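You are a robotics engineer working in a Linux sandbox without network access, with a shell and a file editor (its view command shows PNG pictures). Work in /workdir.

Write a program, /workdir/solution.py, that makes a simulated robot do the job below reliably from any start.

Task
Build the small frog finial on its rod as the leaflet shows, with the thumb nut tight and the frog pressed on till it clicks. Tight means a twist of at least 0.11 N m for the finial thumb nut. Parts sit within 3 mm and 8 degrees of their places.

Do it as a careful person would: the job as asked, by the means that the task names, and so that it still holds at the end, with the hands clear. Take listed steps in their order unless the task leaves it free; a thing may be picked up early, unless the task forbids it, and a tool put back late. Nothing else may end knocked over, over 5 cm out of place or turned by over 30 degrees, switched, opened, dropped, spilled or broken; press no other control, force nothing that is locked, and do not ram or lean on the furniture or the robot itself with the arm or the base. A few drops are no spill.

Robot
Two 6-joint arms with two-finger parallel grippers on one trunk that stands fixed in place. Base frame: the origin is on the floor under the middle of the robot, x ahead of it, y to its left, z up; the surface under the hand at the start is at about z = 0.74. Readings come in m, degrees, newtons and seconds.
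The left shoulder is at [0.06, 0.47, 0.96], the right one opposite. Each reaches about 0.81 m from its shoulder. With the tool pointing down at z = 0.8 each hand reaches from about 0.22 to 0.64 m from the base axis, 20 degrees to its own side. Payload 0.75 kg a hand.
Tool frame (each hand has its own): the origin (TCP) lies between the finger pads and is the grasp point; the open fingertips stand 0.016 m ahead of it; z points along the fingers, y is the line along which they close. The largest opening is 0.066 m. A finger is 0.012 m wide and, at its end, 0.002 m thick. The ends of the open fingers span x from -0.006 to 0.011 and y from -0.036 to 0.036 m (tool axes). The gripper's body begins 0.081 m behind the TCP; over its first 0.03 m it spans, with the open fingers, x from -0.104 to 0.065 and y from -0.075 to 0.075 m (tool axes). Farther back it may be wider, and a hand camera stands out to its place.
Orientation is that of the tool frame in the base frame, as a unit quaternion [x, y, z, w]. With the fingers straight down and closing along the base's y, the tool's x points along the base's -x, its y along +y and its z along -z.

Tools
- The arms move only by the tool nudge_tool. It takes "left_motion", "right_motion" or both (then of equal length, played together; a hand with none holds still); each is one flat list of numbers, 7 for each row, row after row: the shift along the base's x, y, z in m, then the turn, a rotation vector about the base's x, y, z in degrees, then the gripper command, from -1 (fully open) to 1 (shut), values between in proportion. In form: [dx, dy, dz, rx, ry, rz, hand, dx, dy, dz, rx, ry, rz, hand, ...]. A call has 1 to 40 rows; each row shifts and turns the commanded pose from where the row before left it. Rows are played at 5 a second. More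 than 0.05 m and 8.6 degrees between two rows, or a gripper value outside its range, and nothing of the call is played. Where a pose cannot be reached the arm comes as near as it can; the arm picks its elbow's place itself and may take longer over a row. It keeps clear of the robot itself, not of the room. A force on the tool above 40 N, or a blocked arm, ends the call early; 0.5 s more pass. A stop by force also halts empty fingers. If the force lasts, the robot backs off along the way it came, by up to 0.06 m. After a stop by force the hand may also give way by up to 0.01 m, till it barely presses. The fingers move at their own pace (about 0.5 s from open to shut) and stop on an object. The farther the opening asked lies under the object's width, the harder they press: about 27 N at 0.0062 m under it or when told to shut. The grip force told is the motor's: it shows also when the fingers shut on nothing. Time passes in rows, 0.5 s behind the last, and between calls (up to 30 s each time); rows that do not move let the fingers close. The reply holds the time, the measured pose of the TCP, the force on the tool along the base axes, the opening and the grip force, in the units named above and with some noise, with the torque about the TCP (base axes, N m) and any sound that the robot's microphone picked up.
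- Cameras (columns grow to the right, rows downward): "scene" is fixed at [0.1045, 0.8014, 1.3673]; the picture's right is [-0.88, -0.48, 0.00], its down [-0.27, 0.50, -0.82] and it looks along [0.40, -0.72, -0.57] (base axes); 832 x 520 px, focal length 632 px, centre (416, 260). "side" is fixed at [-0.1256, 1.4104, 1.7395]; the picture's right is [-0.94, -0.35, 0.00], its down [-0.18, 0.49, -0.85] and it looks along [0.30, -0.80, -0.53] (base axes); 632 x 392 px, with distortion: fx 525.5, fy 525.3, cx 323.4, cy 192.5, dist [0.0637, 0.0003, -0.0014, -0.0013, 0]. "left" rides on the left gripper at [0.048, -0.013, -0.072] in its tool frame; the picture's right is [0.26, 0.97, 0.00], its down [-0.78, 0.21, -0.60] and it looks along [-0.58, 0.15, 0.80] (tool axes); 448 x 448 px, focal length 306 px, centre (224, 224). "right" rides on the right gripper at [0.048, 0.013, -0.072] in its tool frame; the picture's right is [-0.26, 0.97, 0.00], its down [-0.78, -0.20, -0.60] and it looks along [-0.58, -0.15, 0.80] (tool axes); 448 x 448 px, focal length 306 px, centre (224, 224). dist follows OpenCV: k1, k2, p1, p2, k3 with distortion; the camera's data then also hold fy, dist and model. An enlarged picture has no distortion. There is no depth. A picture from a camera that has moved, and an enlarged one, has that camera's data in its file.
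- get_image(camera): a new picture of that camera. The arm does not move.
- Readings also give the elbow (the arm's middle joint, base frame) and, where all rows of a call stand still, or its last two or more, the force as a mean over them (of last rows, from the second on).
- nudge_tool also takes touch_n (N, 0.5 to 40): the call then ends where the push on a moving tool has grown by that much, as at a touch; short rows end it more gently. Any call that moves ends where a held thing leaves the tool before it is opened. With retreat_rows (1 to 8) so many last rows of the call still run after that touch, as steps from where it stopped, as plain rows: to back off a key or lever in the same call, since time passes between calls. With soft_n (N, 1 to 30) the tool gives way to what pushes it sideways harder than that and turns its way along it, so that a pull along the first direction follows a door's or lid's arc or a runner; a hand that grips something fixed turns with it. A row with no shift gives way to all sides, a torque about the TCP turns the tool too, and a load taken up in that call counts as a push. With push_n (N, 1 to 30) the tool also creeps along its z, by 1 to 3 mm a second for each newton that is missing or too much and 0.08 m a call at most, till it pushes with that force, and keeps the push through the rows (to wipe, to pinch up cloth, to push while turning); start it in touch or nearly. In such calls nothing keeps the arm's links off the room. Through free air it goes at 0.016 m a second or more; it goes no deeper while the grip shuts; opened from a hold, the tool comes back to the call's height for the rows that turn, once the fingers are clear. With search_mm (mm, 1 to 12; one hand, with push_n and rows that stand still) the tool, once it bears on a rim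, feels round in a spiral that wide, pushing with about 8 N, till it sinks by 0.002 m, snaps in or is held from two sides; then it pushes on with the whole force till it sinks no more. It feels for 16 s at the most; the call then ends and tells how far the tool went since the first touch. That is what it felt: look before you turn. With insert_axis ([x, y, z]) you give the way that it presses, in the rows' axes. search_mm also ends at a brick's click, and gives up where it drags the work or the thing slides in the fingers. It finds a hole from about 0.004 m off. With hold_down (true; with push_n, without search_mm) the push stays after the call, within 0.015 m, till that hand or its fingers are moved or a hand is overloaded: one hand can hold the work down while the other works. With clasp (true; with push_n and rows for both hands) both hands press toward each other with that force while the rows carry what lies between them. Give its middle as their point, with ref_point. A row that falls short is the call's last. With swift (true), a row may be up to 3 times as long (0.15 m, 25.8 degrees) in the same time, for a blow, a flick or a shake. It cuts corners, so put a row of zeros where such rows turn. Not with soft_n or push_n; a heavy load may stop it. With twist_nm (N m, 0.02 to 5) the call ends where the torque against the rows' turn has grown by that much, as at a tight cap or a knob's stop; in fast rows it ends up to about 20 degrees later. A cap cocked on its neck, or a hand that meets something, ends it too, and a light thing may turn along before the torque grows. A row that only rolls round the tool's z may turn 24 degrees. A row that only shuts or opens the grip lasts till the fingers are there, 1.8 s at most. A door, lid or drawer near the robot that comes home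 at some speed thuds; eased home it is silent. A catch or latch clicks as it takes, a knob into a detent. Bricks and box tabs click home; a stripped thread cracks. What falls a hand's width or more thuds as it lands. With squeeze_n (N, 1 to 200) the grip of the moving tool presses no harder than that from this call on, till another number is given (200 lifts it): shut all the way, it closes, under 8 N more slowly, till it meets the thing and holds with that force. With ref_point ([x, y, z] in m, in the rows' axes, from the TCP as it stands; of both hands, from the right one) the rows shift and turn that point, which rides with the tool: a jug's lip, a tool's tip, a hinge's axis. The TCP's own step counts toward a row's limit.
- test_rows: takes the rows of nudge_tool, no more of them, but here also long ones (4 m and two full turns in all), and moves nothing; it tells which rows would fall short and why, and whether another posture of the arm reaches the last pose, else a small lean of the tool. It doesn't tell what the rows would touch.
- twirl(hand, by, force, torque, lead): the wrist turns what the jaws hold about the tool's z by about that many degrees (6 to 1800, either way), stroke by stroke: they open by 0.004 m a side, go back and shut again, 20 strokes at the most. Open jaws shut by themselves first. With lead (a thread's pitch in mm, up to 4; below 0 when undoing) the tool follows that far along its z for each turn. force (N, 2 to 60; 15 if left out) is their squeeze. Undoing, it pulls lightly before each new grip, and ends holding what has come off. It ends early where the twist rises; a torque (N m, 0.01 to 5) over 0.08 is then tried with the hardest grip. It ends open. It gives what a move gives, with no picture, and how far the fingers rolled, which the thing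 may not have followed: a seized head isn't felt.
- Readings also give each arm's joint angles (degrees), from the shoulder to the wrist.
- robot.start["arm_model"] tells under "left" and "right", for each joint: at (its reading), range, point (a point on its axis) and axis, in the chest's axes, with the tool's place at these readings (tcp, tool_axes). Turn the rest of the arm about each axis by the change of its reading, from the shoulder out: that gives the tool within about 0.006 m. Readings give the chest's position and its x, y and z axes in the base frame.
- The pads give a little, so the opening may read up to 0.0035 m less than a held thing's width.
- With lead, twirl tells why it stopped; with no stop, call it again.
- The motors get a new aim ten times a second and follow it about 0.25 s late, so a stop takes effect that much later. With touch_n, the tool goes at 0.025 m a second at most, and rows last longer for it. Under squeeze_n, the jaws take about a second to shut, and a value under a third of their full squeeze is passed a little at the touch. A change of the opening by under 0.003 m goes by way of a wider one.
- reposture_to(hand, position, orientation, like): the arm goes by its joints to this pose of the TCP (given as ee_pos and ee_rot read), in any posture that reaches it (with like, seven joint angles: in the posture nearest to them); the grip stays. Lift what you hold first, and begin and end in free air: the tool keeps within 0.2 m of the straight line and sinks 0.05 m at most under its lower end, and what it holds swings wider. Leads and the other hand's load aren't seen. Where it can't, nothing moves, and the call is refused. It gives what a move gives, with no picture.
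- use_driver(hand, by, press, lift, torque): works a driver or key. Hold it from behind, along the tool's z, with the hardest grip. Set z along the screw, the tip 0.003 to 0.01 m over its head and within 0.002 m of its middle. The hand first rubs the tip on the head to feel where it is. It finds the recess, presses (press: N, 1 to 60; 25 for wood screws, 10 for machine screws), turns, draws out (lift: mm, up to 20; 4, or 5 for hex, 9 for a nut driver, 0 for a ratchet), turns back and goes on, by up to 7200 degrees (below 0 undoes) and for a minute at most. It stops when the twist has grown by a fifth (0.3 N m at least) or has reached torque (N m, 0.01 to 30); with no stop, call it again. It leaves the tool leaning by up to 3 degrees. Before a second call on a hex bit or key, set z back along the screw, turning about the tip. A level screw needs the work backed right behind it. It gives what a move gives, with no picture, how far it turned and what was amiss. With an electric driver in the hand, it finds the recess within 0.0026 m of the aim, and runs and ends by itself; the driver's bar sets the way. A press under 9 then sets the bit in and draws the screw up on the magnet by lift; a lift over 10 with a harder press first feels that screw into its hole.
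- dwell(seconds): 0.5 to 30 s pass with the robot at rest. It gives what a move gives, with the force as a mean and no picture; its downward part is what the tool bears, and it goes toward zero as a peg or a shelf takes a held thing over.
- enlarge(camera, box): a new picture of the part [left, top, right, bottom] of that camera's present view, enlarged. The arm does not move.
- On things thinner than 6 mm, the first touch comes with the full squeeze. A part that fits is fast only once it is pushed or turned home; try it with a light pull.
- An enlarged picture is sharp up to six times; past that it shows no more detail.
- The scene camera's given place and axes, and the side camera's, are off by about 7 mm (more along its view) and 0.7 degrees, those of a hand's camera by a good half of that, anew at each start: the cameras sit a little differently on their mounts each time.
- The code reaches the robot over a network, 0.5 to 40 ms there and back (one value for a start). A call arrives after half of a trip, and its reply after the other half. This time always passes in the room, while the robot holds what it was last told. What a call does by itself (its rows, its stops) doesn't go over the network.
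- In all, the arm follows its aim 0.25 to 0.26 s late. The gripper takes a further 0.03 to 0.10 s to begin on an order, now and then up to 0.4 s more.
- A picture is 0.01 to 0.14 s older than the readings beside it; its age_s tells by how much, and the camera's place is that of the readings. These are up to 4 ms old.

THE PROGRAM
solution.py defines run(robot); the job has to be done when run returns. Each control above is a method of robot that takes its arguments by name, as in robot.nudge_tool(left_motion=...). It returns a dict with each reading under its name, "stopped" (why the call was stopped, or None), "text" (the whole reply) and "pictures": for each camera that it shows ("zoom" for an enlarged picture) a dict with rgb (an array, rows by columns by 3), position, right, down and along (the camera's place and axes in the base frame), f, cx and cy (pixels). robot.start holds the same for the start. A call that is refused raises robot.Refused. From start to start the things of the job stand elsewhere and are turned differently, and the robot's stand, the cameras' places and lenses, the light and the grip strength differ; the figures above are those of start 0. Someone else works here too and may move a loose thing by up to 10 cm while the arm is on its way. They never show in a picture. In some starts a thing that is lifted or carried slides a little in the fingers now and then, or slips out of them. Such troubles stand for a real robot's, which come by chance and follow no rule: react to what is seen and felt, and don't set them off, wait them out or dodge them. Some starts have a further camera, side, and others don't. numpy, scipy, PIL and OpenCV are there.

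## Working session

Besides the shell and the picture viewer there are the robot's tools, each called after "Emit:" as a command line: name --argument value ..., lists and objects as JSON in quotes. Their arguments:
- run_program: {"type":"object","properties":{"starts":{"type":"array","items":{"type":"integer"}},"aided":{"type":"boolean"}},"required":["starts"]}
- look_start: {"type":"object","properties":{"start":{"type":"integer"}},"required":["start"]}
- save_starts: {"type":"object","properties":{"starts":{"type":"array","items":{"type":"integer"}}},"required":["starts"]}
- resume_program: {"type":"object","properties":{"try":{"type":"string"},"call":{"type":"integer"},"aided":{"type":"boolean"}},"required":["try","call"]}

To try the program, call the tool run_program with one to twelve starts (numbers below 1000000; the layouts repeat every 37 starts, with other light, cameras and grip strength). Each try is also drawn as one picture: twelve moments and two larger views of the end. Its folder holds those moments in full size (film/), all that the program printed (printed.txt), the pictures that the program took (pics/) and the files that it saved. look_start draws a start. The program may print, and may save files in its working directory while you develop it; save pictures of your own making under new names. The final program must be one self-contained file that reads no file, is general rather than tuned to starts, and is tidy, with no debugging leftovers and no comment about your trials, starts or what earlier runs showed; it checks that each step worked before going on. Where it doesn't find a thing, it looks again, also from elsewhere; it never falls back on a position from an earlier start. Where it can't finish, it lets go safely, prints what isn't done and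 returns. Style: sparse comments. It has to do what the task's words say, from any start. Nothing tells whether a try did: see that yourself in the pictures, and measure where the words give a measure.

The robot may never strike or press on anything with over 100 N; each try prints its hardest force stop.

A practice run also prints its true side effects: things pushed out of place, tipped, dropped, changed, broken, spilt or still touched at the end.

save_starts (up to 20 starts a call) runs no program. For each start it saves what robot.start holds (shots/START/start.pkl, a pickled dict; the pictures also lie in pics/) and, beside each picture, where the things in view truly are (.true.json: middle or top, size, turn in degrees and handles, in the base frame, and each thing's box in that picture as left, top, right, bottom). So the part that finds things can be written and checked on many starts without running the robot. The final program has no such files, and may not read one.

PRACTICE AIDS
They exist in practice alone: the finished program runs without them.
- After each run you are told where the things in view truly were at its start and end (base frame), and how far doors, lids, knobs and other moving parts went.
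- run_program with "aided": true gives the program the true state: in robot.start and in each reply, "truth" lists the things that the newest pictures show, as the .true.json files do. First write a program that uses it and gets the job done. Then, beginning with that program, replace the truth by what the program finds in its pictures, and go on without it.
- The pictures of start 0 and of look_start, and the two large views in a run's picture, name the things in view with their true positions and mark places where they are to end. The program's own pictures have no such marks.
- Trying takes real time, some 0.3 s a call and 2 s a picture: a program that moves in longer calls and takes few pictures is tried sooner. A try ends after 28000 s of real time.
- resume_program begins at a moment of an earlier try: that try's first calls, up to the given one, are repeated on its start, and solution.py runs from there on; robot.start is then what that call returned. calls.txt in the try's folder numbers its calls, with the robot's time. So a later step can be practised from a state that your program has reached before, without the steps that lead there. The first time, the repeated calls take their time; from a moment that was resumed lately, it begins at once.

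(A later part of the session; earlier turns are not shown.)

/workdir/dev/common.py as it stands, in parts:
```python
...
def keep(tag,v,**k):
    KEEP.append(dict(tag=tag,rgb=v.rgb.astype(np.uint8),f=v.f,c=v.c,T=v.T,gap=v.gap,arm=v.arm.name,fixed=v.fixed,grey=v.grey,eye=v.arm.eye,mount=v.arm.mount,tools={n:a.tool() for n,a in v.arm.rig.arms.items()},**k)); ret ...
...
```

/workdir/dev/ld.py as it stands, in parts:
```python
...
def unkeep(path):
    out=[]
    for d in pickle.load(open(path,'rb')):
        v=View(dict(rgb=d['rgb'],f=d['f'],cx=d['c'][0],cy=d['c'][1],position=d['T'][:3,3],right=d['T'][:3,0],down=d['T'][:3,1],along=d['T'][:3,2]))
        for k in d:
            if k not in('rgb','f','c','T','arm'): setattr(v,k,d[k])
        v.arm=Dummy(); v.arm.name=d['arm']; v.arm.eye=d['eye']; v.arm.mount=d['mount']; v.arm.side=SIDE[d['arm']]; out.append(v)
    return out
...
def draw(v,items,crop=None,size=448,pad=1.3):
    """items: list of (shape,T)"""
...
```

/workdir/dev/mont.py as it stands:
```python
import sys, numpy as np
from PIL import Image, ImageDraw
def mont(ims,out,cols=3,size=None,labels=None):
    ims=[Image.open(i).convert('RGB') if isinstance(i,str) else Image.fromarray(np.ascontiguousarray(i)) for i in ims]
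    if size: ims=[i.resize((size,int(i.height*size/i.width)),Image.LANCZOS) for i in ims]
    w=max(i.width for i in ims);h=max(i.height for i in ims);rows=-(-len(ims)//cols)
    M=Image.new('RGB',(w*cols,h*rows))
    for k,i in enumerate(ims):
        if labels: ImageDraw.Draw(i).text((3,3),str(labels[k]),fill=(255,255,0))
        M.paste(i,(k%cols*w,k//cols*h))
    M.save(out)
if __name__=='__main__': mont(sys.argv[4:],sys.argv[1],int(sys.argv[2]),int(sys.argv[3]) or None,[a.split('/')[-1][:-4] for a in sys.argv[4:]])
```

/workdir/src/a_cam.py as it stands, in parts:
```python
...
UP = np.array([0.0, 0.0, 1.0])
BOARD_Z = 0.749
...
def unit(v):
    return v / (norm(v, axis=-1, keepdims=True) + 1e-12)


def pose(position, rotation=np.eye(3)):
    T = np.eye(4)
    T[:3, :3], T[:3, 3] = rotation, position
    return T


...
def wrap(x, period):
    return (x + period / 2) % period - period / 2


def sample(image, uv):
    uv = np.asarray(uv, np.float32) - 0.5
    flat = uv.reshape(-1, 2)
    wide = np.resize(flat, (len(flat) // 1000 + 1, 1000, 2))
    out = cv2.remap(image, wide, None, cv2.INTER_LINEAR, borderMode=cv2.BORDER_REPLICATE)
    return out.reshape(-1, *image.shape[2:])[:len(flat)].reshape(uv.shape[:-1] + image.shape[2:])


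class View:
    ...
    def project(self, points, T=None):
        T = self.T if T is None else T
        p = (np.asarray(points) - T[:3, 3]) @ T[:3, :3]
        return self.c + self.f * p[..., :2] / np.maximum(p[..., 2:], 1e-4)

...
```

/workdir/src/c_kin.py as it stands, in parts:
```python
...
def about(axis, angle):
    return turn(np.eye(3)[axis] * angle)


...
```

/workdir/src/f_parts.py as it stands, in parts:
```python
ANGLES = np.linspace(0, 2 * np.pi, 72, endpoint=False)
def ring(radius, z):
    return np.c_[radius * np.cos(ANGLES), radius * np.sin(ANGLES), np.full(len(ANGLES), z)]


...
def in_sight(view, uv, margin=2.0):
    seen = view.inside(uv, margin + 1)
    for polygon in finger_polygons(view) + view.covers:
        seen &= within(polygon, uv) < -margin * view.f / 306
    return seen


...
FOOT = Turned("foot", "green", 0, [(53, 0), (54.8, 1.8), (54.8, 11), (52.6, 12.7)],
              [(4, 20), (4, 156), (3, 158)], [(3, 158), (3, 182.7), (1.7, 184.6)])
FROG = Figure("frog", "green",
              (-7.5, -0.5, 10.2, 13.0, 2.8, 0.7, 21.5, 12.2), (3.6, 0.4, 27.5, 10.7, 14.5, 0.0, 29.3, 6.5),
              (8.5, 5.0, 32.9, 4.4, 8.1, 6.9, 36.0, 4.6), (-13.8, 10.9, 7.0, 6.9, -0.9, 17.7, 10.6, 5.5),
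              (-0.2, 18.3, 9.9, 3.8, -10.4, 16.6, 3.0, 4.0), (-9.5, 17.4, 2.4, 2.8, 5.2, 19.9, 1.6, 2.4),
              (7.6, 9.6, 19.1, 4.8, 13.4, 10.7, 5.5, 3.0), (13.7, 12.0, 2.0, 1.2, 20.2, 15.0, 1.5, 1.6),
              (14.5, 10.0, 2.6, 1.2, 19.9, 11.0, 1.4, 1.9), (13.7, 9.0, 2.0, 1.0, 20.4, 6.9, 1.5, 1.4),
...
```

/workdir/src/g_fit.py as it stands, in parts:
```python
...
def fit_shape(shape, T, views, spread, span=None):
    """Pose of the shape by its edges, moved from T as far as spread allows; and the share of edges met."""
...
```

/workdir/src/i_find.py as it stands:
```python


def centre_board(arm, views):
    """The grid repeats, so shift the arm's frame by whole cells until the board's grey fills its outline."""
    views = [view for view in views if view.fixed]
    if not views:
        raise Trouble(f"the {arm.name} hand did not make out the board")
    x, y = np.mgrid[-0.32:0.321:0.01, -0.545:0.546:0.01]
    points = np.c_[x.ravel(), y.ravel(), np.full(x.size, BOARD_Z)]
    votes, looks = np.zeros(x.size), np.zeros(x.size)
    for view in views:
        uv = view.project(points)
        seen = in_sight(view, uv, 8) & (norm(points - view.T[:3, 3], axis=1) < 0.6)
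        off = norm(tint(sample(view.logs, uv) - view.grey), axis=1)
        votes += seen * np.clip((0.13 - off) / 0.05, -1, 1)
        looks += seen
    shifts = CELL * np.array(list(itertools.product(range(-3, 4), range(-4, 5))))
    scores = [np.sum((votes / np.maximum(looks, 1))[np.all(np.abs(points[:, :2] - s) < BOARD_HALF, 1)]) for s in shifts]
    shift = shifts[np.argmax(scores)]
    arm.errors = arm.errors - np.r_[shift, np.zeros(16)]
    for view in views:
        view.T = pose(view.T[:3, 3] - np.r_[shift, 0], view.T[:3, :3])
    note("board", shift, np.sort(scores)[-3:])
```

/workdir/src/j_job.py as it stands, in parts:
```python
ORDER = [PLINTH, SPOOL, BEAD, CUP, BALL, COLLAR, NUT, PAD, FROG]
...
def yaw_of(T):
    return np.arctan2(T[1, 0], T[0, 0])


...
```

View /workdir/tmp/a.png

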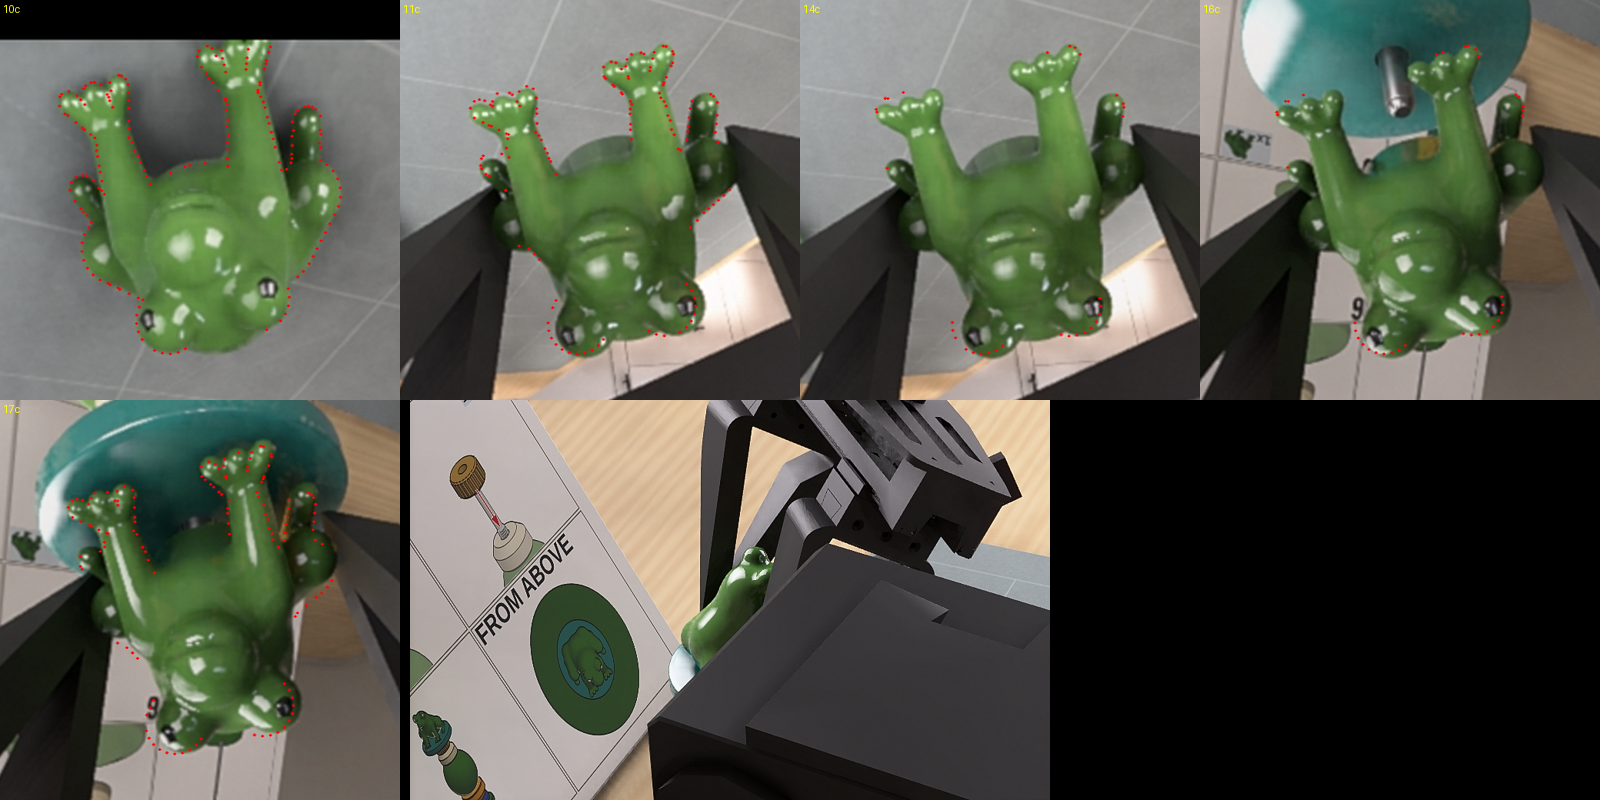

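```bash
cd /workdir; python3 - <<'E'
p='src/i_find.py'; s=open(p).read()
s=s.replace('    note("board", shift, np.sort(scores)[-3:])\n','')
s+='''

HUES = {"green": (-0.32, -0.65), "blue": (-0.19, 0.59), "brass": (0.29, -0.71), "orange": (0.21, -0.73), "teal": (-0.68, -0.04)}
SPOTS = np.c_[np.mgrid[-0.2:0.201:0.004, -0.376:0.377:0.004].reshape(2, -1).T, np.full(101 * 189, BOARD_Z)]


def likeness(view, colour):
    """For each pixel, from 0 to 1, how well it has that colour when set against the board's grey."""
    logs = cv2.GaussianBlur(view.logs, (0, 0), 1.0) - view.grey
    hue, light = logs[..., [0, 2]] - logs[..., [1]], logs.mean(2)
    if colour == "cream":
        return np.clip(light / 0.3, 0, 1) * np.clip((0.25 - norm(hue - [0.05, -0.05], axis=2)) / 0.1, 0, 1)
    along = hue @ unit(np.array(HUES[colour]))
    askew = np.arccos(np.clip(along / (norm(hue, axis=2) + 1e-6), -1, 1))
    return np.clip((along - 0.2) / 0.2, 0, 1) * np.clip((0.55 - askew) / 0.25, 0, 1)


def colour_scores(part, views):
    """For each spot, how well the part's colour fills its body there and ends at its sides."""
    level = 0.008 if part is FOOT else 0.7 * part.height
    body = ring(part.radius * (0.3 if part is FROG else 0.7), level)[::9]
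    total, looks = np.zeros(len(SPOTS)), np.zeros(len(SPOTS))
    for view in views:
        like = likeness(view, part.colour).astype(np.float32)
        seen = sees(view, SPOTS + level * UP)
        spots = SPOTS[seen]
        aside = unit(np.cross(spots - view.T[:3, 3], UP))[:, None] * [[1], [-1]] * (part.radius + 0.005) + level * UP
        if seen.any():
            inner, outer = (sample(like, view.project(spots[:, None] + points)).mean(1) for points in (body, aside))
            total[seen] += inner - 0.7 * outer
            looks[seen] += 1
    return total / (looks + 0.3)


def sees(view, points):
    ahead = (points - view.T[:3, 3]) @ view.T[:3, 2]
    return (ahead > 0.05) & (norm(points - view.T[:3, 3], axis=1) < 0.55) & in_sight(view, view.project(points), 6)


def try_spot(part, spot, views):
    """The part's pose near that spot and the share of its edges met, in the views that show it best."""
    rim = spot + ring(part.radius, 0.01)[::6]
    views = sorted((view for view in views if sees(view, rim).mean() > 0.55),
                   key=lambda view: norm(view.T[:3, 3] - spot) / sees(view, rim).mean() ** 2)[:3]
    if not views:
        return pose(spot), 0.0
    spread = [0.005, 0.005, 0, 0, 0, 0.3 * (part is FROG)]
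    yaws = np.arange(0, 6.2, 0.52) if part is FROG else [0]
    T = max((fit_shape(part, pose(spot, about(2, yaw)), views[:2], spread, [0.006, 0.006, 0]) for yaw in yaws),
            key=lambda fit: fit[1])[0]
    fits = sorted((fit_shape(part, T, [view], np.multiply(spread, 0.3)) for view in views), key=lambda fit: -fit[1])
    return fits[0][0], float(np.mean([share for _, share in fits[:2]]))


def find_parts(parts, views):
    """Places of those of the parts that these views show standing on the board."""
    views = [view for view in views if view.fixed]
    options = []
    for part in parts:
        scores = colour_scores(part, views)
        for _ in range(4):
            spot, score = SPOTS[scores.argmax()], scores.max()
            if score < 0.22:
                break
            T, share = try_spot(part, spot, views)
            options.append((share + 0.3 * score, share, part, T))
            scores[norm(SPOTS - spot, axis=1) < part.radius + 0.012] = 0
    places = {}
    for merit, share, part, T in sorted(options, key=lambda option: -option[0]):
        clear = all(norm(T[:2, 3] - P[:2, 3]) > 0.7 * (part.radius + other.radius) for other, P in places.items())
        note("option", part.name, merit, share, T[:2, 3] * 1e3, part not in places and clear)
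        if share > 0.45 and part not in places and clear:
            places[part] = T
    return places
'''
open(p,'w').write(s)
E
cat > tmp/det.py <<'E'
exec(open('dev/ld.py').read())
import time
NT=[]
def note(*a): NT.append(a)
PN={p.name:p for p in ORDER+[FOOT]}
for r in sys.argv[1:]:
    K=[v for v in unkeep(f'runs/{r}/keep.pkl') if v.tag=='survey']; pl=pickle.load(open(f'runs/{r}/places.pkl','rb'))
    NT.clear(); t=time.time(); F=find_parts([FOOT]+ORDER,K); t=time.time()-t
    out=[]
    for n,P in PN.items():
        T=pl[n]; good=[a for a in NT if a[1]==n and norm(a[4]-T[:2,3]*1e3)<8]; bad=[a for a in NT if a[1]==n and norm(a[4]-T[:2,3]*1e3)>=8]
        e=norm(F[P][:2,3]-T[:2,3])*1e3 if P in F else -1
        out.append(f"{n.split()[-1][:4]} {'!!' if not 0<=e<8 else ''}{max([a[3] for a in good]+[0]):.2f}/{max([a[3] for a in bad]+[0]):.2f}"+(f" y{np.degrees(wrap(yaw_of(F[P])-yaw_of(T),2*np.pi)):.0f}" if P is FROG and P in F else ''))
    print(r,f'{t:.0f}s',sum(v.fixed for v in K),' '.join(out),flush=True)
E
python3 tmp/det.py 013_start{0..5} > tmp/o1 2>&1 & python3 tmp/det.py 013_start{6..11} > tmp/o2 2>&1; wait; cat tmp/o1 tmp/o2
```

```text
013_start0 20s 12 disc 0.80/0.19 spoo 0.83/0.35 ring 0.71/0.00 cup 0.81/0.22 ball 0.80/0.29 coll 0.81/0.20 nut 0.85/0.24 pad 0.78/0.08 frog 0.72/0.33 y-0 foot 0.81/0.16
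013_start1 14s 12 disc 0.80/0.32 spoo 0.85/0.36 ring 0.80/0.00 cup 0.78/0.36 ball 0.82/0.25 coll 0.84/0.28 nut 0.87/0.23 pad 0.86/0.15 frog 0.76/0.31 y2 foot 0.76/0.17
013_start2 12s 12 disc 0.86/0.25 spoo 0.85/0.33 ring 0.77/0.00 cup 0.86/0.19 ball 0.76/0.37 coll 0.79/0.25 nut 0.82/0.34 pad 0.80/0.15 frog !!0.00/0.41 foot 0.77/0.25
013_start3 12s 12 disc 0.85/0.20 spoo 0.82/0.40 ring 0.81/0.00 cup 0.78/0.34 ball 0.85/0.42 coll 0.75/0.26 nut 0.88/0.27 pad 0.68/0.00 frog 0.76/0.36 y-0 foot !!0.00/0.47
013_start4 14s 12 disc 0.86/0.19 spoo 0.90/0.38 ring 0.86/0.00 cup 0.71/0.29 ball 0.83/0.35 coll 0.85/0.29 nut 0.82/0.22 pad 0.79/0.00 frog 0.74/0.31 y-0 foot 0.77/0.20
013_start5 12s 12 disc 0.81/0.19 spoo 0.75/0.31 ring 0.75/0.00 cup 0.67/0.19 ball 0.69/0.23 coll 0.71/0.19 nut 0.70/0.20 pad 0.66/0.08 frog 0.70/0.31 y0 foot 0.70/0.12
013_start6 19s 12 disc 0.89/0.25 spoo 0.84/0.34 ring 0.68/0.00 cup 0.85/0.20 ball 0.75/0.33 coll 0.82/0.20 nut 0.76/0.30 pad 0.62/0.23 frog 0.74/0.51 y0 foot 0.74/0.20
013_start7 13s 12 disc 0.84/0.15 spoo 0.82/0.36 ring 0.87/0.00 cup 0.67/0.30 ball !!0.32/0.32 coll 0.81/0.20 nut 0.88/0.28 pad 0.76/0.00 frog !!0.42/0.32 foot 0.87/0.25
013_start8 13s 12 disc 0.87/0.22 spoo 0.88/0.37 ring 0.86/0.00 cup 0.81/0.34 ball 0.86/0.36 coll 0.77/0.22 nut 0.89/0.26 pad 0.75/0.00 frog 0.73/0.39 y2 foot !!0.00/0.45
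013_start9 12s 12 disc 0.64/0.27 spoo 0.89/0.31 ring 0.82/0.00 cup 0.69/0.36 ball 0.83/0.38 coll 0.81/0.20 nut 0.89/0.25 pad 0.73/0.00 frog 0.65/0.34 y-1 foot 0.79/0.25
013_start10 13s 11 disc 0.77/0.15 spoo 0.83/0.36 ring 0.69/0.00 cup 0.82/0.28 ball 0.82/0.35 coll 0.77/0.22 nut 0.86/0.34 pad 0.69/0.21 frog 0.72/0.34 y0 foot 0.80/0.21
013_start11 12s 12 disc 0.85/0.24 spoo 0.81/0.40 ring 0.84/0.00 cup 0.78/0.25 ball 0.84/0.28 coll 0.84/0.21 nut 0.86/0.30 pad 0.84/0.25 frog 0.76/0.30 y-0 foot 0.83/0.18
```

```bash
cd /workdir; cat > tmp/det2.py <<'E'
exec(open('dev/ld.py').read())
def note(*a): print('  ',a[1],np.round(a[2:4],2),a[4])
PN={p.name:p for p in ORDER+[FOOT]}; ims=[]
for r,n in ((2,'frog'),(3,'foot'),(8,'foot'),(7,'finial ball'),(7,'frog')):
    K=[v for v in unkeep(f'runs/013_start{r}/keep.pkl') if v.tag=='survey']; pl=pickle.load(open(f'runs/013_start{r}/places.pkl','rb')); P=PN[n]; T=pl[n]
    print(r,n,T[:2,3]*1e3); find_parts([P],K)
    s=colour_scores(P,K); d=norm(SPOTS[:,:2]-T[:2,3],axis=1); print('   score at truth',s[d<.004].max(), 'max near', s[d<.03].max())
    rim=T[:3,3]+ring(P.radius,.01)[::6]
    vs=sorted((v for v in K if sees(v,rim).mean()>.55),key=lambda v:norm(v.T[:3,3]-T[:3,3])/sees(v,rim).mean()**2)[:3]
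    for v in vs:
        T2,sh=fit_shape(P,T,[v],[.003,.003,0,0,0,0],[.006,.006,0]); print('   ',round(sh,2),(T2-T)[:2,3]*1e3); ims.append(draw(v,[(P,T2)],pad=2))
mont(ims,'tmp/a.png',6,260)
E
python3 tmp/det2.py
```

```text
2 frog [  55.26 -285.21]
   frog [0.69 0.41] [  45.92 -284.83]
   frog [0.62 0.34] [102.83 -18.06]
   frog [0.6  0.35] [120.23 157.37]
   frog [0.46 0.23] [ 195.85 -152.29]
   score at truth 0.9272596408736031 max near 0.9433962264150944
    0.75 [-2.73  0.06]
    0.76 [-2.62 -0.02]
    0.71 [-2.71 -0.05]
3 foot [50.    0.93]
   foot [0.72 0.47] [54.59  8.23]
   foot [0.3  0.21] [  4.45 -28.17]
   foot [0.27 0.18] [ -4.91 345.64]
   foot [0.26 0.15] [-24.53  44.15]
   score at truth 0.8310542578967113 max near 0.8409740452496511
    0.86 [ 0.21 -0.89]
    0.7 [ 0.6  -0.67]
    0.73 [ 0.29 -0.71]
8 foot [81.04 -5.36]
   foot [0.68 0.45] [86.02  4.28]
   foot [0.32 0.23] [27.51 39.04]
   foot [0.25 0.14] [ 80.85 244.03]
   foot [0.24 0.14] [-28.25 121.72]
   score at truth 0.703265108759441 max near 0.7725762533691695
    0.72 [0.36 1.87]
    0.86 [0.1  1.33]
    0.9 [0.38 1.62]
7 finial ball [132.07 117.93]
   finial ball [0.59 0.32] [124.16 118.88]
   finial ball [0.51 0.32] [ -30.65 -120.7 ]
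   finial ball [0.44 0.28] [  80.71 -270.36]
   finial ball [0.36 0.2 ] [59.49 22.66]
   score at truth 0.8981406688690186 max near 0.9090909090909092
    0.73 [0.13 0.14]
    0.78 [ 0.35 -0.2 ]
    0.77 [0.26 0.45]
7 frog [  97.85 -270.05]
   frog [0.7  0.42] [  94.69 -265.65]
   frog [0.57 0.32] [ -23.47 -120.36]
   frog [0.57 0.31] [156.42 117.93]
   frog [0.54 0.26] [117.92 116.59]
   score at truth 0.9416962344691439 max near 0.9433962264150944
    0.7 [0.14 0.45]
    0.75 [-0.06  0.58]
    0.69 [0.47 0.35]
```

View /workdir/tmp/a.png

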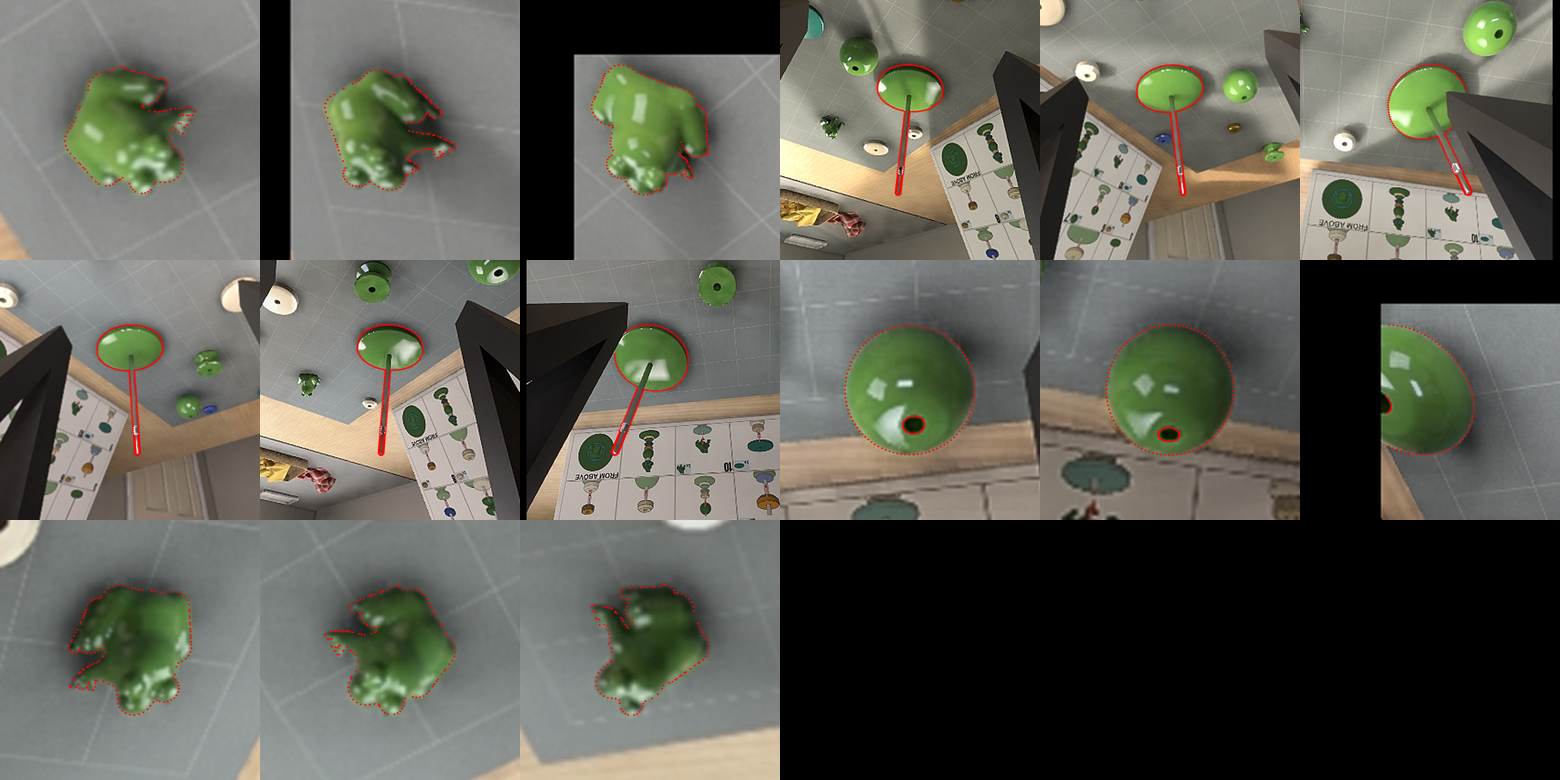

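```bash
cd /workdir; python3 - <<'E'
p='src/i_find.py'; s=open(p).read()
s=s.replace("    return total / (looks + 0.3)\n","    return cv2.GaussianBlur((total / (looks + 0.3)).reshape(101, 189), (0, 0), part.radius / 0.016).ravel()\n")
s=s.replace("spread, [0.006, 0.006, 0])","spread, [0.016, 0.016, 0])")
s=s.replace("spread = [0.005, 0.005, 0, 0, 0, 0.3","spread = [0.01, 0.01, 0, 0, 0, 0.3").replace("np.multiply(spread, 0.3)","np.multiply(spread, 0.2)")
s=s.replace("if score < 0.22:","if score < 0.17:").replace("share > 0.45 and","share > 0.52 and")
open(p,'w').write(s)
E
sed -i 's/{max(\[a\[3\] for a in bad\]+\[0\]):.2f}"/{max([a[3] for a in bad]+[0]):.2f}({max([(a[2]-a[3])\/.3 for a in good]+[0]):.1f})"/' tmp/det.py
python3 tmp/det.py 013_start{0..5} > tmp/o1 2>&1 & python3 tmp/det.py 013_start{6..11} > tmp/o2 2>&1; wait; cat tmp/o1 tmp/o2
```

```text
013_start0 17s 12 disc 0.80/0.19(0.6) spoo 0.82/0.37(0.7) ring 0.71/0.00(0.6) cup 0.81/0.25(0.6) ball 0.80/0.29(0.5) coll 0.81/0.25(0.6) nut 0.85/0.29(0.7) pad 0.78/0.00(0.6) frog 0.71/0.34(0.8) y-1 foot 0.80/0.14(0.5)
013_start1 13s 12 disc 0.80/0.31(0.6) spoo 0.85/0.38(0.7) ring 0.80/0.00(0.7) cup 0.78/0.36(0.7) ball 0.82/0.27(0.6) coll 0.84/0.30(0.5) nut 0.87/0.24(0.8) pad 0.86/0.00(0.7) frog 0.77/0.34(0.8) y1 foot 0.76/0.32(0.5)
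013_start2 12s 12 disc 0.86/0.23(0.6) spoo 0.85/0.39(0.6) ring 0.77/0.00(0.7) cup 0.86/0.19(0.7) ball 0.76/0.36(0.7) coll 0.79/0.20(0.6) nut 0.82/0.38(0.7) pad 0.80/0.00(0.5) frog 0.76/0.44(0.8) y0 foot 0.77/0.41(0.5)
013_start3 13s 12 disc 0.83/0.20(0.6) spoo 0.82/0.36(0.7) ring 0.81/0.00(0.6) cup 0.78/0.34(0.7) ball 0.85/0.42(0.7) coll 0.75/0.26(0.6) nut 0.88/0.26(0.8) pad 0.68/0.00(0.6) frog 0.76/0.38(0.8) y-0 foot 0.84/0.26(0.6)
013_start4 12s 12 disc 0.86/0.19(0.6) spoo 0.90/0.40(0.5) ring 0.86/0.00(0.6) cup 0.71/0.30(0.7) ball 0.83/0.35(0.6) coll 0.85/0.34(0.6) nut 0.82/0.26(0.7) pad 0.78/0.00(0.5) frog 0.75/0.48(0.8) y0 foot 0.77/0.21(0.5)
013_start5 11s 12 disc 0.81/0.19(0.6) spoo 0.76/0.35(0.7) ring 0.76/0.00(0.6) cup 0.63/0.20(0.6) ball 0.69/0.21(0.6) coll 0.71/0.23(0.6) nut 0.78/0.21(0.8) pad 0.66/0.00(0.5) frog 0.71/0.30(0.7) y0 foot 0.69/0.23(0.5)
013_start6 17s 12 disc 0.89/0.17(0.6) spoo 0.84/0.34(0.8) ring 0.68/0.00(0.7) cup 0.85/0.20(0.6) ball 0.75/0.34(0.6) coll 0.82/0.21(0.6) nut 0.76/0.35(0.8) pad 0.62/0.00(0.5) frog 0.74/0.52(0.7) y0 foot 0.74/0.20(0.6)
013_start7 11s 12 disc 0.84/0.16(0.5) spoo 0.82/0.44(0.6) ring 0.87/0.00(0.7) cup 0.67/0.31(0.5) ball 0.77/0.32(0.6) coll 0.81/0.19(0.6) nut 0.88/0.26(0.7) pad 0.76/0.00(0.6) frog 0.75/0.42(0.8) y0 foot 0.87/0.26(0.5)
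013_start8 13s 12 disc 0.87/0.22(0.5) spoo 0.88/0.37(0.7) ring 0.86/0.00(0.7) cup 0.81/0.34(0.6) ball 0.86/0.36(0.6) coll 0.77/0.20(0.6) nut 0.89/0.27(0.6) pad 0.75/0.00(0.6) frog !!0.43/0.42(0.8) foot 0.88/0.31(0.5)
013_start9 12s 12 disc 0.64/0.13(0.6) spoo 0.89/0.26(0.6) ring 0.82/0.00(0.6) cup 0.69/0.36(0.4) ball 0.83/0.34(0.6) coll 0.81/0.17(0.6) nut 0.90/0.22(0.8) pad 0.74/0.00(0.5) frog 0.64/0.31(0.8) y-1 foot 0.79/0.16(0.5)
013_start10 12s 11 disc 0.77/0.12(0.6) spoo 0.83/0.37(0.7) ring 0.69/0.00(0.7) cup 0.82/0.28(0.5) ball 0.82/0.36(0.7) coll 0.77/0.22(0.5) nut 0.86/0.38(0.8) pad 0.69/0.00(0.5) frog 0.55/0.39(0.7) y-4 foot 0.80/0.17(0.5)
013_start11 13s 12 disc 0.85/0.24(0.6) spoo 0.81/0.40(0.6) ring 0.84/0.00(0.7) cup 0.78/0.26(0.7) ball 0.84/0.30(0.6) coll 0.84/0.25(0.6) nut 0.86/0.33(0.8) pad 0.84/0.00(0.5) frog !!0.40/0.29(0.8) foot 0.83/0.15(0.6)
```

```bash
cd /workdir; python3 - <<'E'
p='src/i_find.py'; s=open(p).read()
a=s.index("    spread = [0.01, 0.01")
s=s[:a]+'''    spread = [0.01, 0.01, 0, 0, 0, 0.3 * (part is FROG)]
    yaws = ANGLES[::3] if part is FROG else [0]
    fits = [fit_shape(part, pose(spot, about(2, yaw)), views[:2], spread, [0.016, 0.016, 0]) for yaw in yaws]
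    T = fit_shape(part, max(fits, key=lambda fit: fit[1])[0], views, spread)[0]
    fits = sorted((fit_shape(part, T, [view], np.multiply(spread, 0.2)) for view in views), key=lambda fit: -fit[1])
    return fits[0][0], float(np.mean([share for _, share in fits[:2]]))


def find_part(part, views, others):
    """Where these views show the part standing on the board, away from the others' places; or None."""
    views = [view for view in views if view.fixed]
    scores = colour_scores(part, views)
    for other, T in others.items():
        scores[norm(SPOTS - T[:3, 3], axis=1) < 0.7 * (part.radius + other.radius)] = 0
    best = None, 0.52
    for _ in range(5):
        spot = SPOTS[scores.argmax()]
        if scores.max() < 0.17 or best[1] > 0.64:
            break
        found = try_spot(part, spot, views)
        note("option", part.name, scores.max(), found[1], found[0][:2, 3] * 1e3)
        best = max(best, found, key=lambda fit: fit[1])
        scores[norm(SPOTS - spot, axis=1) < part.radius + 0.012] = 0
    return best[0]
'''
open(p,'w').write(s)
s=open('tmp/det.py').read()
s=s.replace("F=find_parts([FOOT]+ORDER,K); t=time.time()-t","F={}\n    for P in [FOOT]+ORDER:\n        T=find_part(P,K,F)\n        if T is not None: F[P]=T\n    t=time.time()-t").replace("(a[2]-a[3])/.3","a[2]")
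open('tmp/det.py','w').write(s)
E
python3 tmp/det.py 013_start{0..5} > tmp/o1 2>&1 & python3 tmp/det.py 013_start{6..11} > tmp/o2 2>&1; wait; cat tmp/o1 tmp/o2
```

```text
013_start0 10s 12 disc 0.80/0.00(0.6) spoo 0.82/0.00(0.7) ring 0.71/0.00(0.6) cup 0.81/0.00(0.6) ball 0.80/0.00(0.5) coll 0.81/0.00(0.6) nut 0.85/0.00(0.7) pad 0.78/0.00(0.6) frog 0.70/0.00(0.8) y-1 foot 0.81/0.00(0.5)
013_start1 7s 12 disc 0.80/0.00(0.6) spoo 0.85/0.00(0.7) ring 0.80/0.00(0.7) cup 0.78/0.00(0.7) ball 0.82/0.00(0.6) coll 0.84/0.00(0.5) nut 0.87/0.00(0.8) pad 0.86/0.00(0.7) frog 0.77/0.00(0.8) y1 foot 0.76/0.00(0.5)
013_start2 10s 12 disc 0.86/0.00(0.6) spoo 0.85/0.39(0.6) ring 0.77/0.00(0.7) cup 0.86/0.00(0.7) ball 0.76/0.00(0.7) coll 0.79/0.00(0.6) nut 0.82/0.00(0.7) pad 0.80/0.00(0.5) frog 0.76/0.00(0.8) y0 foot 0.77/0.00(0.5)
013_start3 8s 12 disc 0.83/0.00(0.6) spoo 0.82/0.00(0.7) ring 0.81/0.00(0.6) cup 0.78/0.00(0.7) ball 0.85/0.00(0.7) coll 0.75/0.00(0.6) nut 0.88/0.00(0.8) pad 0.68/0.00(0.6) frog 0.76/0.00(0.8) y-0 foot 0.84/0.00(0.6)
013_start4 10s 12 disc 0.86/0.00(0.6) spoo 0.90/0.41(0.5) ring 0.86/0.00(0.6) cup 0.71/0.00(0.7) ball 0.83/0.00(0.6) coll 0.85/0.00(0.6) nut 0.82/0.00(0.7) pad 0.79/0.00(0.5) frog 0.75/0.00(0.8) y0 foot 0.77/0.00(0.5)
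013_start5 10s 12 disc 0.81/0.00(0.6) spoo 0.76/0.00(0.7) ring 0.76/0.00(0.6) cup 0.63/0.20(0.6) ball 0.69/0.00(0.6) coll 0.71/0.00(0.6) nut 0.78/0.00(0.8) pad 0.66/0.00(0.5) frog 0.70/0.00(0.7) y0 foot 0.69/0.00(0.5)
013_start6 10s 12 disc 0.89/0.00(0.6) spoo 0.84/0.00(0.8) ring 0.67/0.00(0.7) cup 0.85/0.00(0.6) ball 0.75/0.00(0.6) coll 0.82/0.00(0.6) nut 0.76/0.00(0.8) pad 0.62/0.00(0.5) frog 0.74/0.00(0.7) y0 foot 0.74/0.00(0.6)
013_start7 10s 12 disc 0.84/0.00(0.5) spoo 0.82/0.00(0.6) ring 0.87/0.00(0.7) cup 0.67/0.00(0.5) ball 0.77/0.00(0.6) coll 0.81/0.00(0.6) nut 0.88/0.00(0.7) pad 0.76/0.00(0.6) frog 0.75/0.00(0.8) y0 foot 0.87/0.00(0.5)
013_start8 9s 12 disc 0.87/0.00(0.5) spoo 0.88/0.00(0.7) ring 0.86/0.00(0.7) cup 0.81/0.00(0.6) ball 0.86/0.00(0.6) coll 0.77/0.00(0.6) nut 0.89/0.00(0.6) pad 0.75/0.00(0.6) frog 0.73/0.00(0.8) y2 foot 0.88/0.00(0.5)
013_start9 8s 12 disc 0.64/0.00(0.6) spoo 0.89/0.00(0.6) ring 0.82/0.00(0.6) cup 0.69/0.00(0.4) ball 0.83/0.00(0.6) coll 0.81/0.00(0.6) nut 0.90/0.00(0.8) pad 0.74/0.00(0.5) frog 0.65/0.00(0.8) y-1 foot 0.79/0.00(0.5)
013_start10 9s 11 disc 0.77/0.00(0.6) spoo 0.83/0.00(0.7) ring 0.68/0.00(0.7) cup 0.82/0.00(0.5) ball 0.82/0.00(0.7) coll 0.77/0.00(0.5) nut 0.86/0.00(0.8) pad 0.69/0.00(0.5) frog 0.74/0.00(0.7) y0 foot 0.80/0.00(0.5)
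013_start11 9s 12 disc 0.85/0.00(0.6) spoo 0.81/0.00(0.6) ring 0.85/0.00(0.7) cup 0.78/0.00(0.7) ball 0.84/0.00(0.6) coll 0.84/0.00(0.6) nut 0.86/0.00(0.8) pad 0.83/0.00(0.5) frog 0.76/0.00(0.8) y-0 foot 0.83/0.00(0.6)
```

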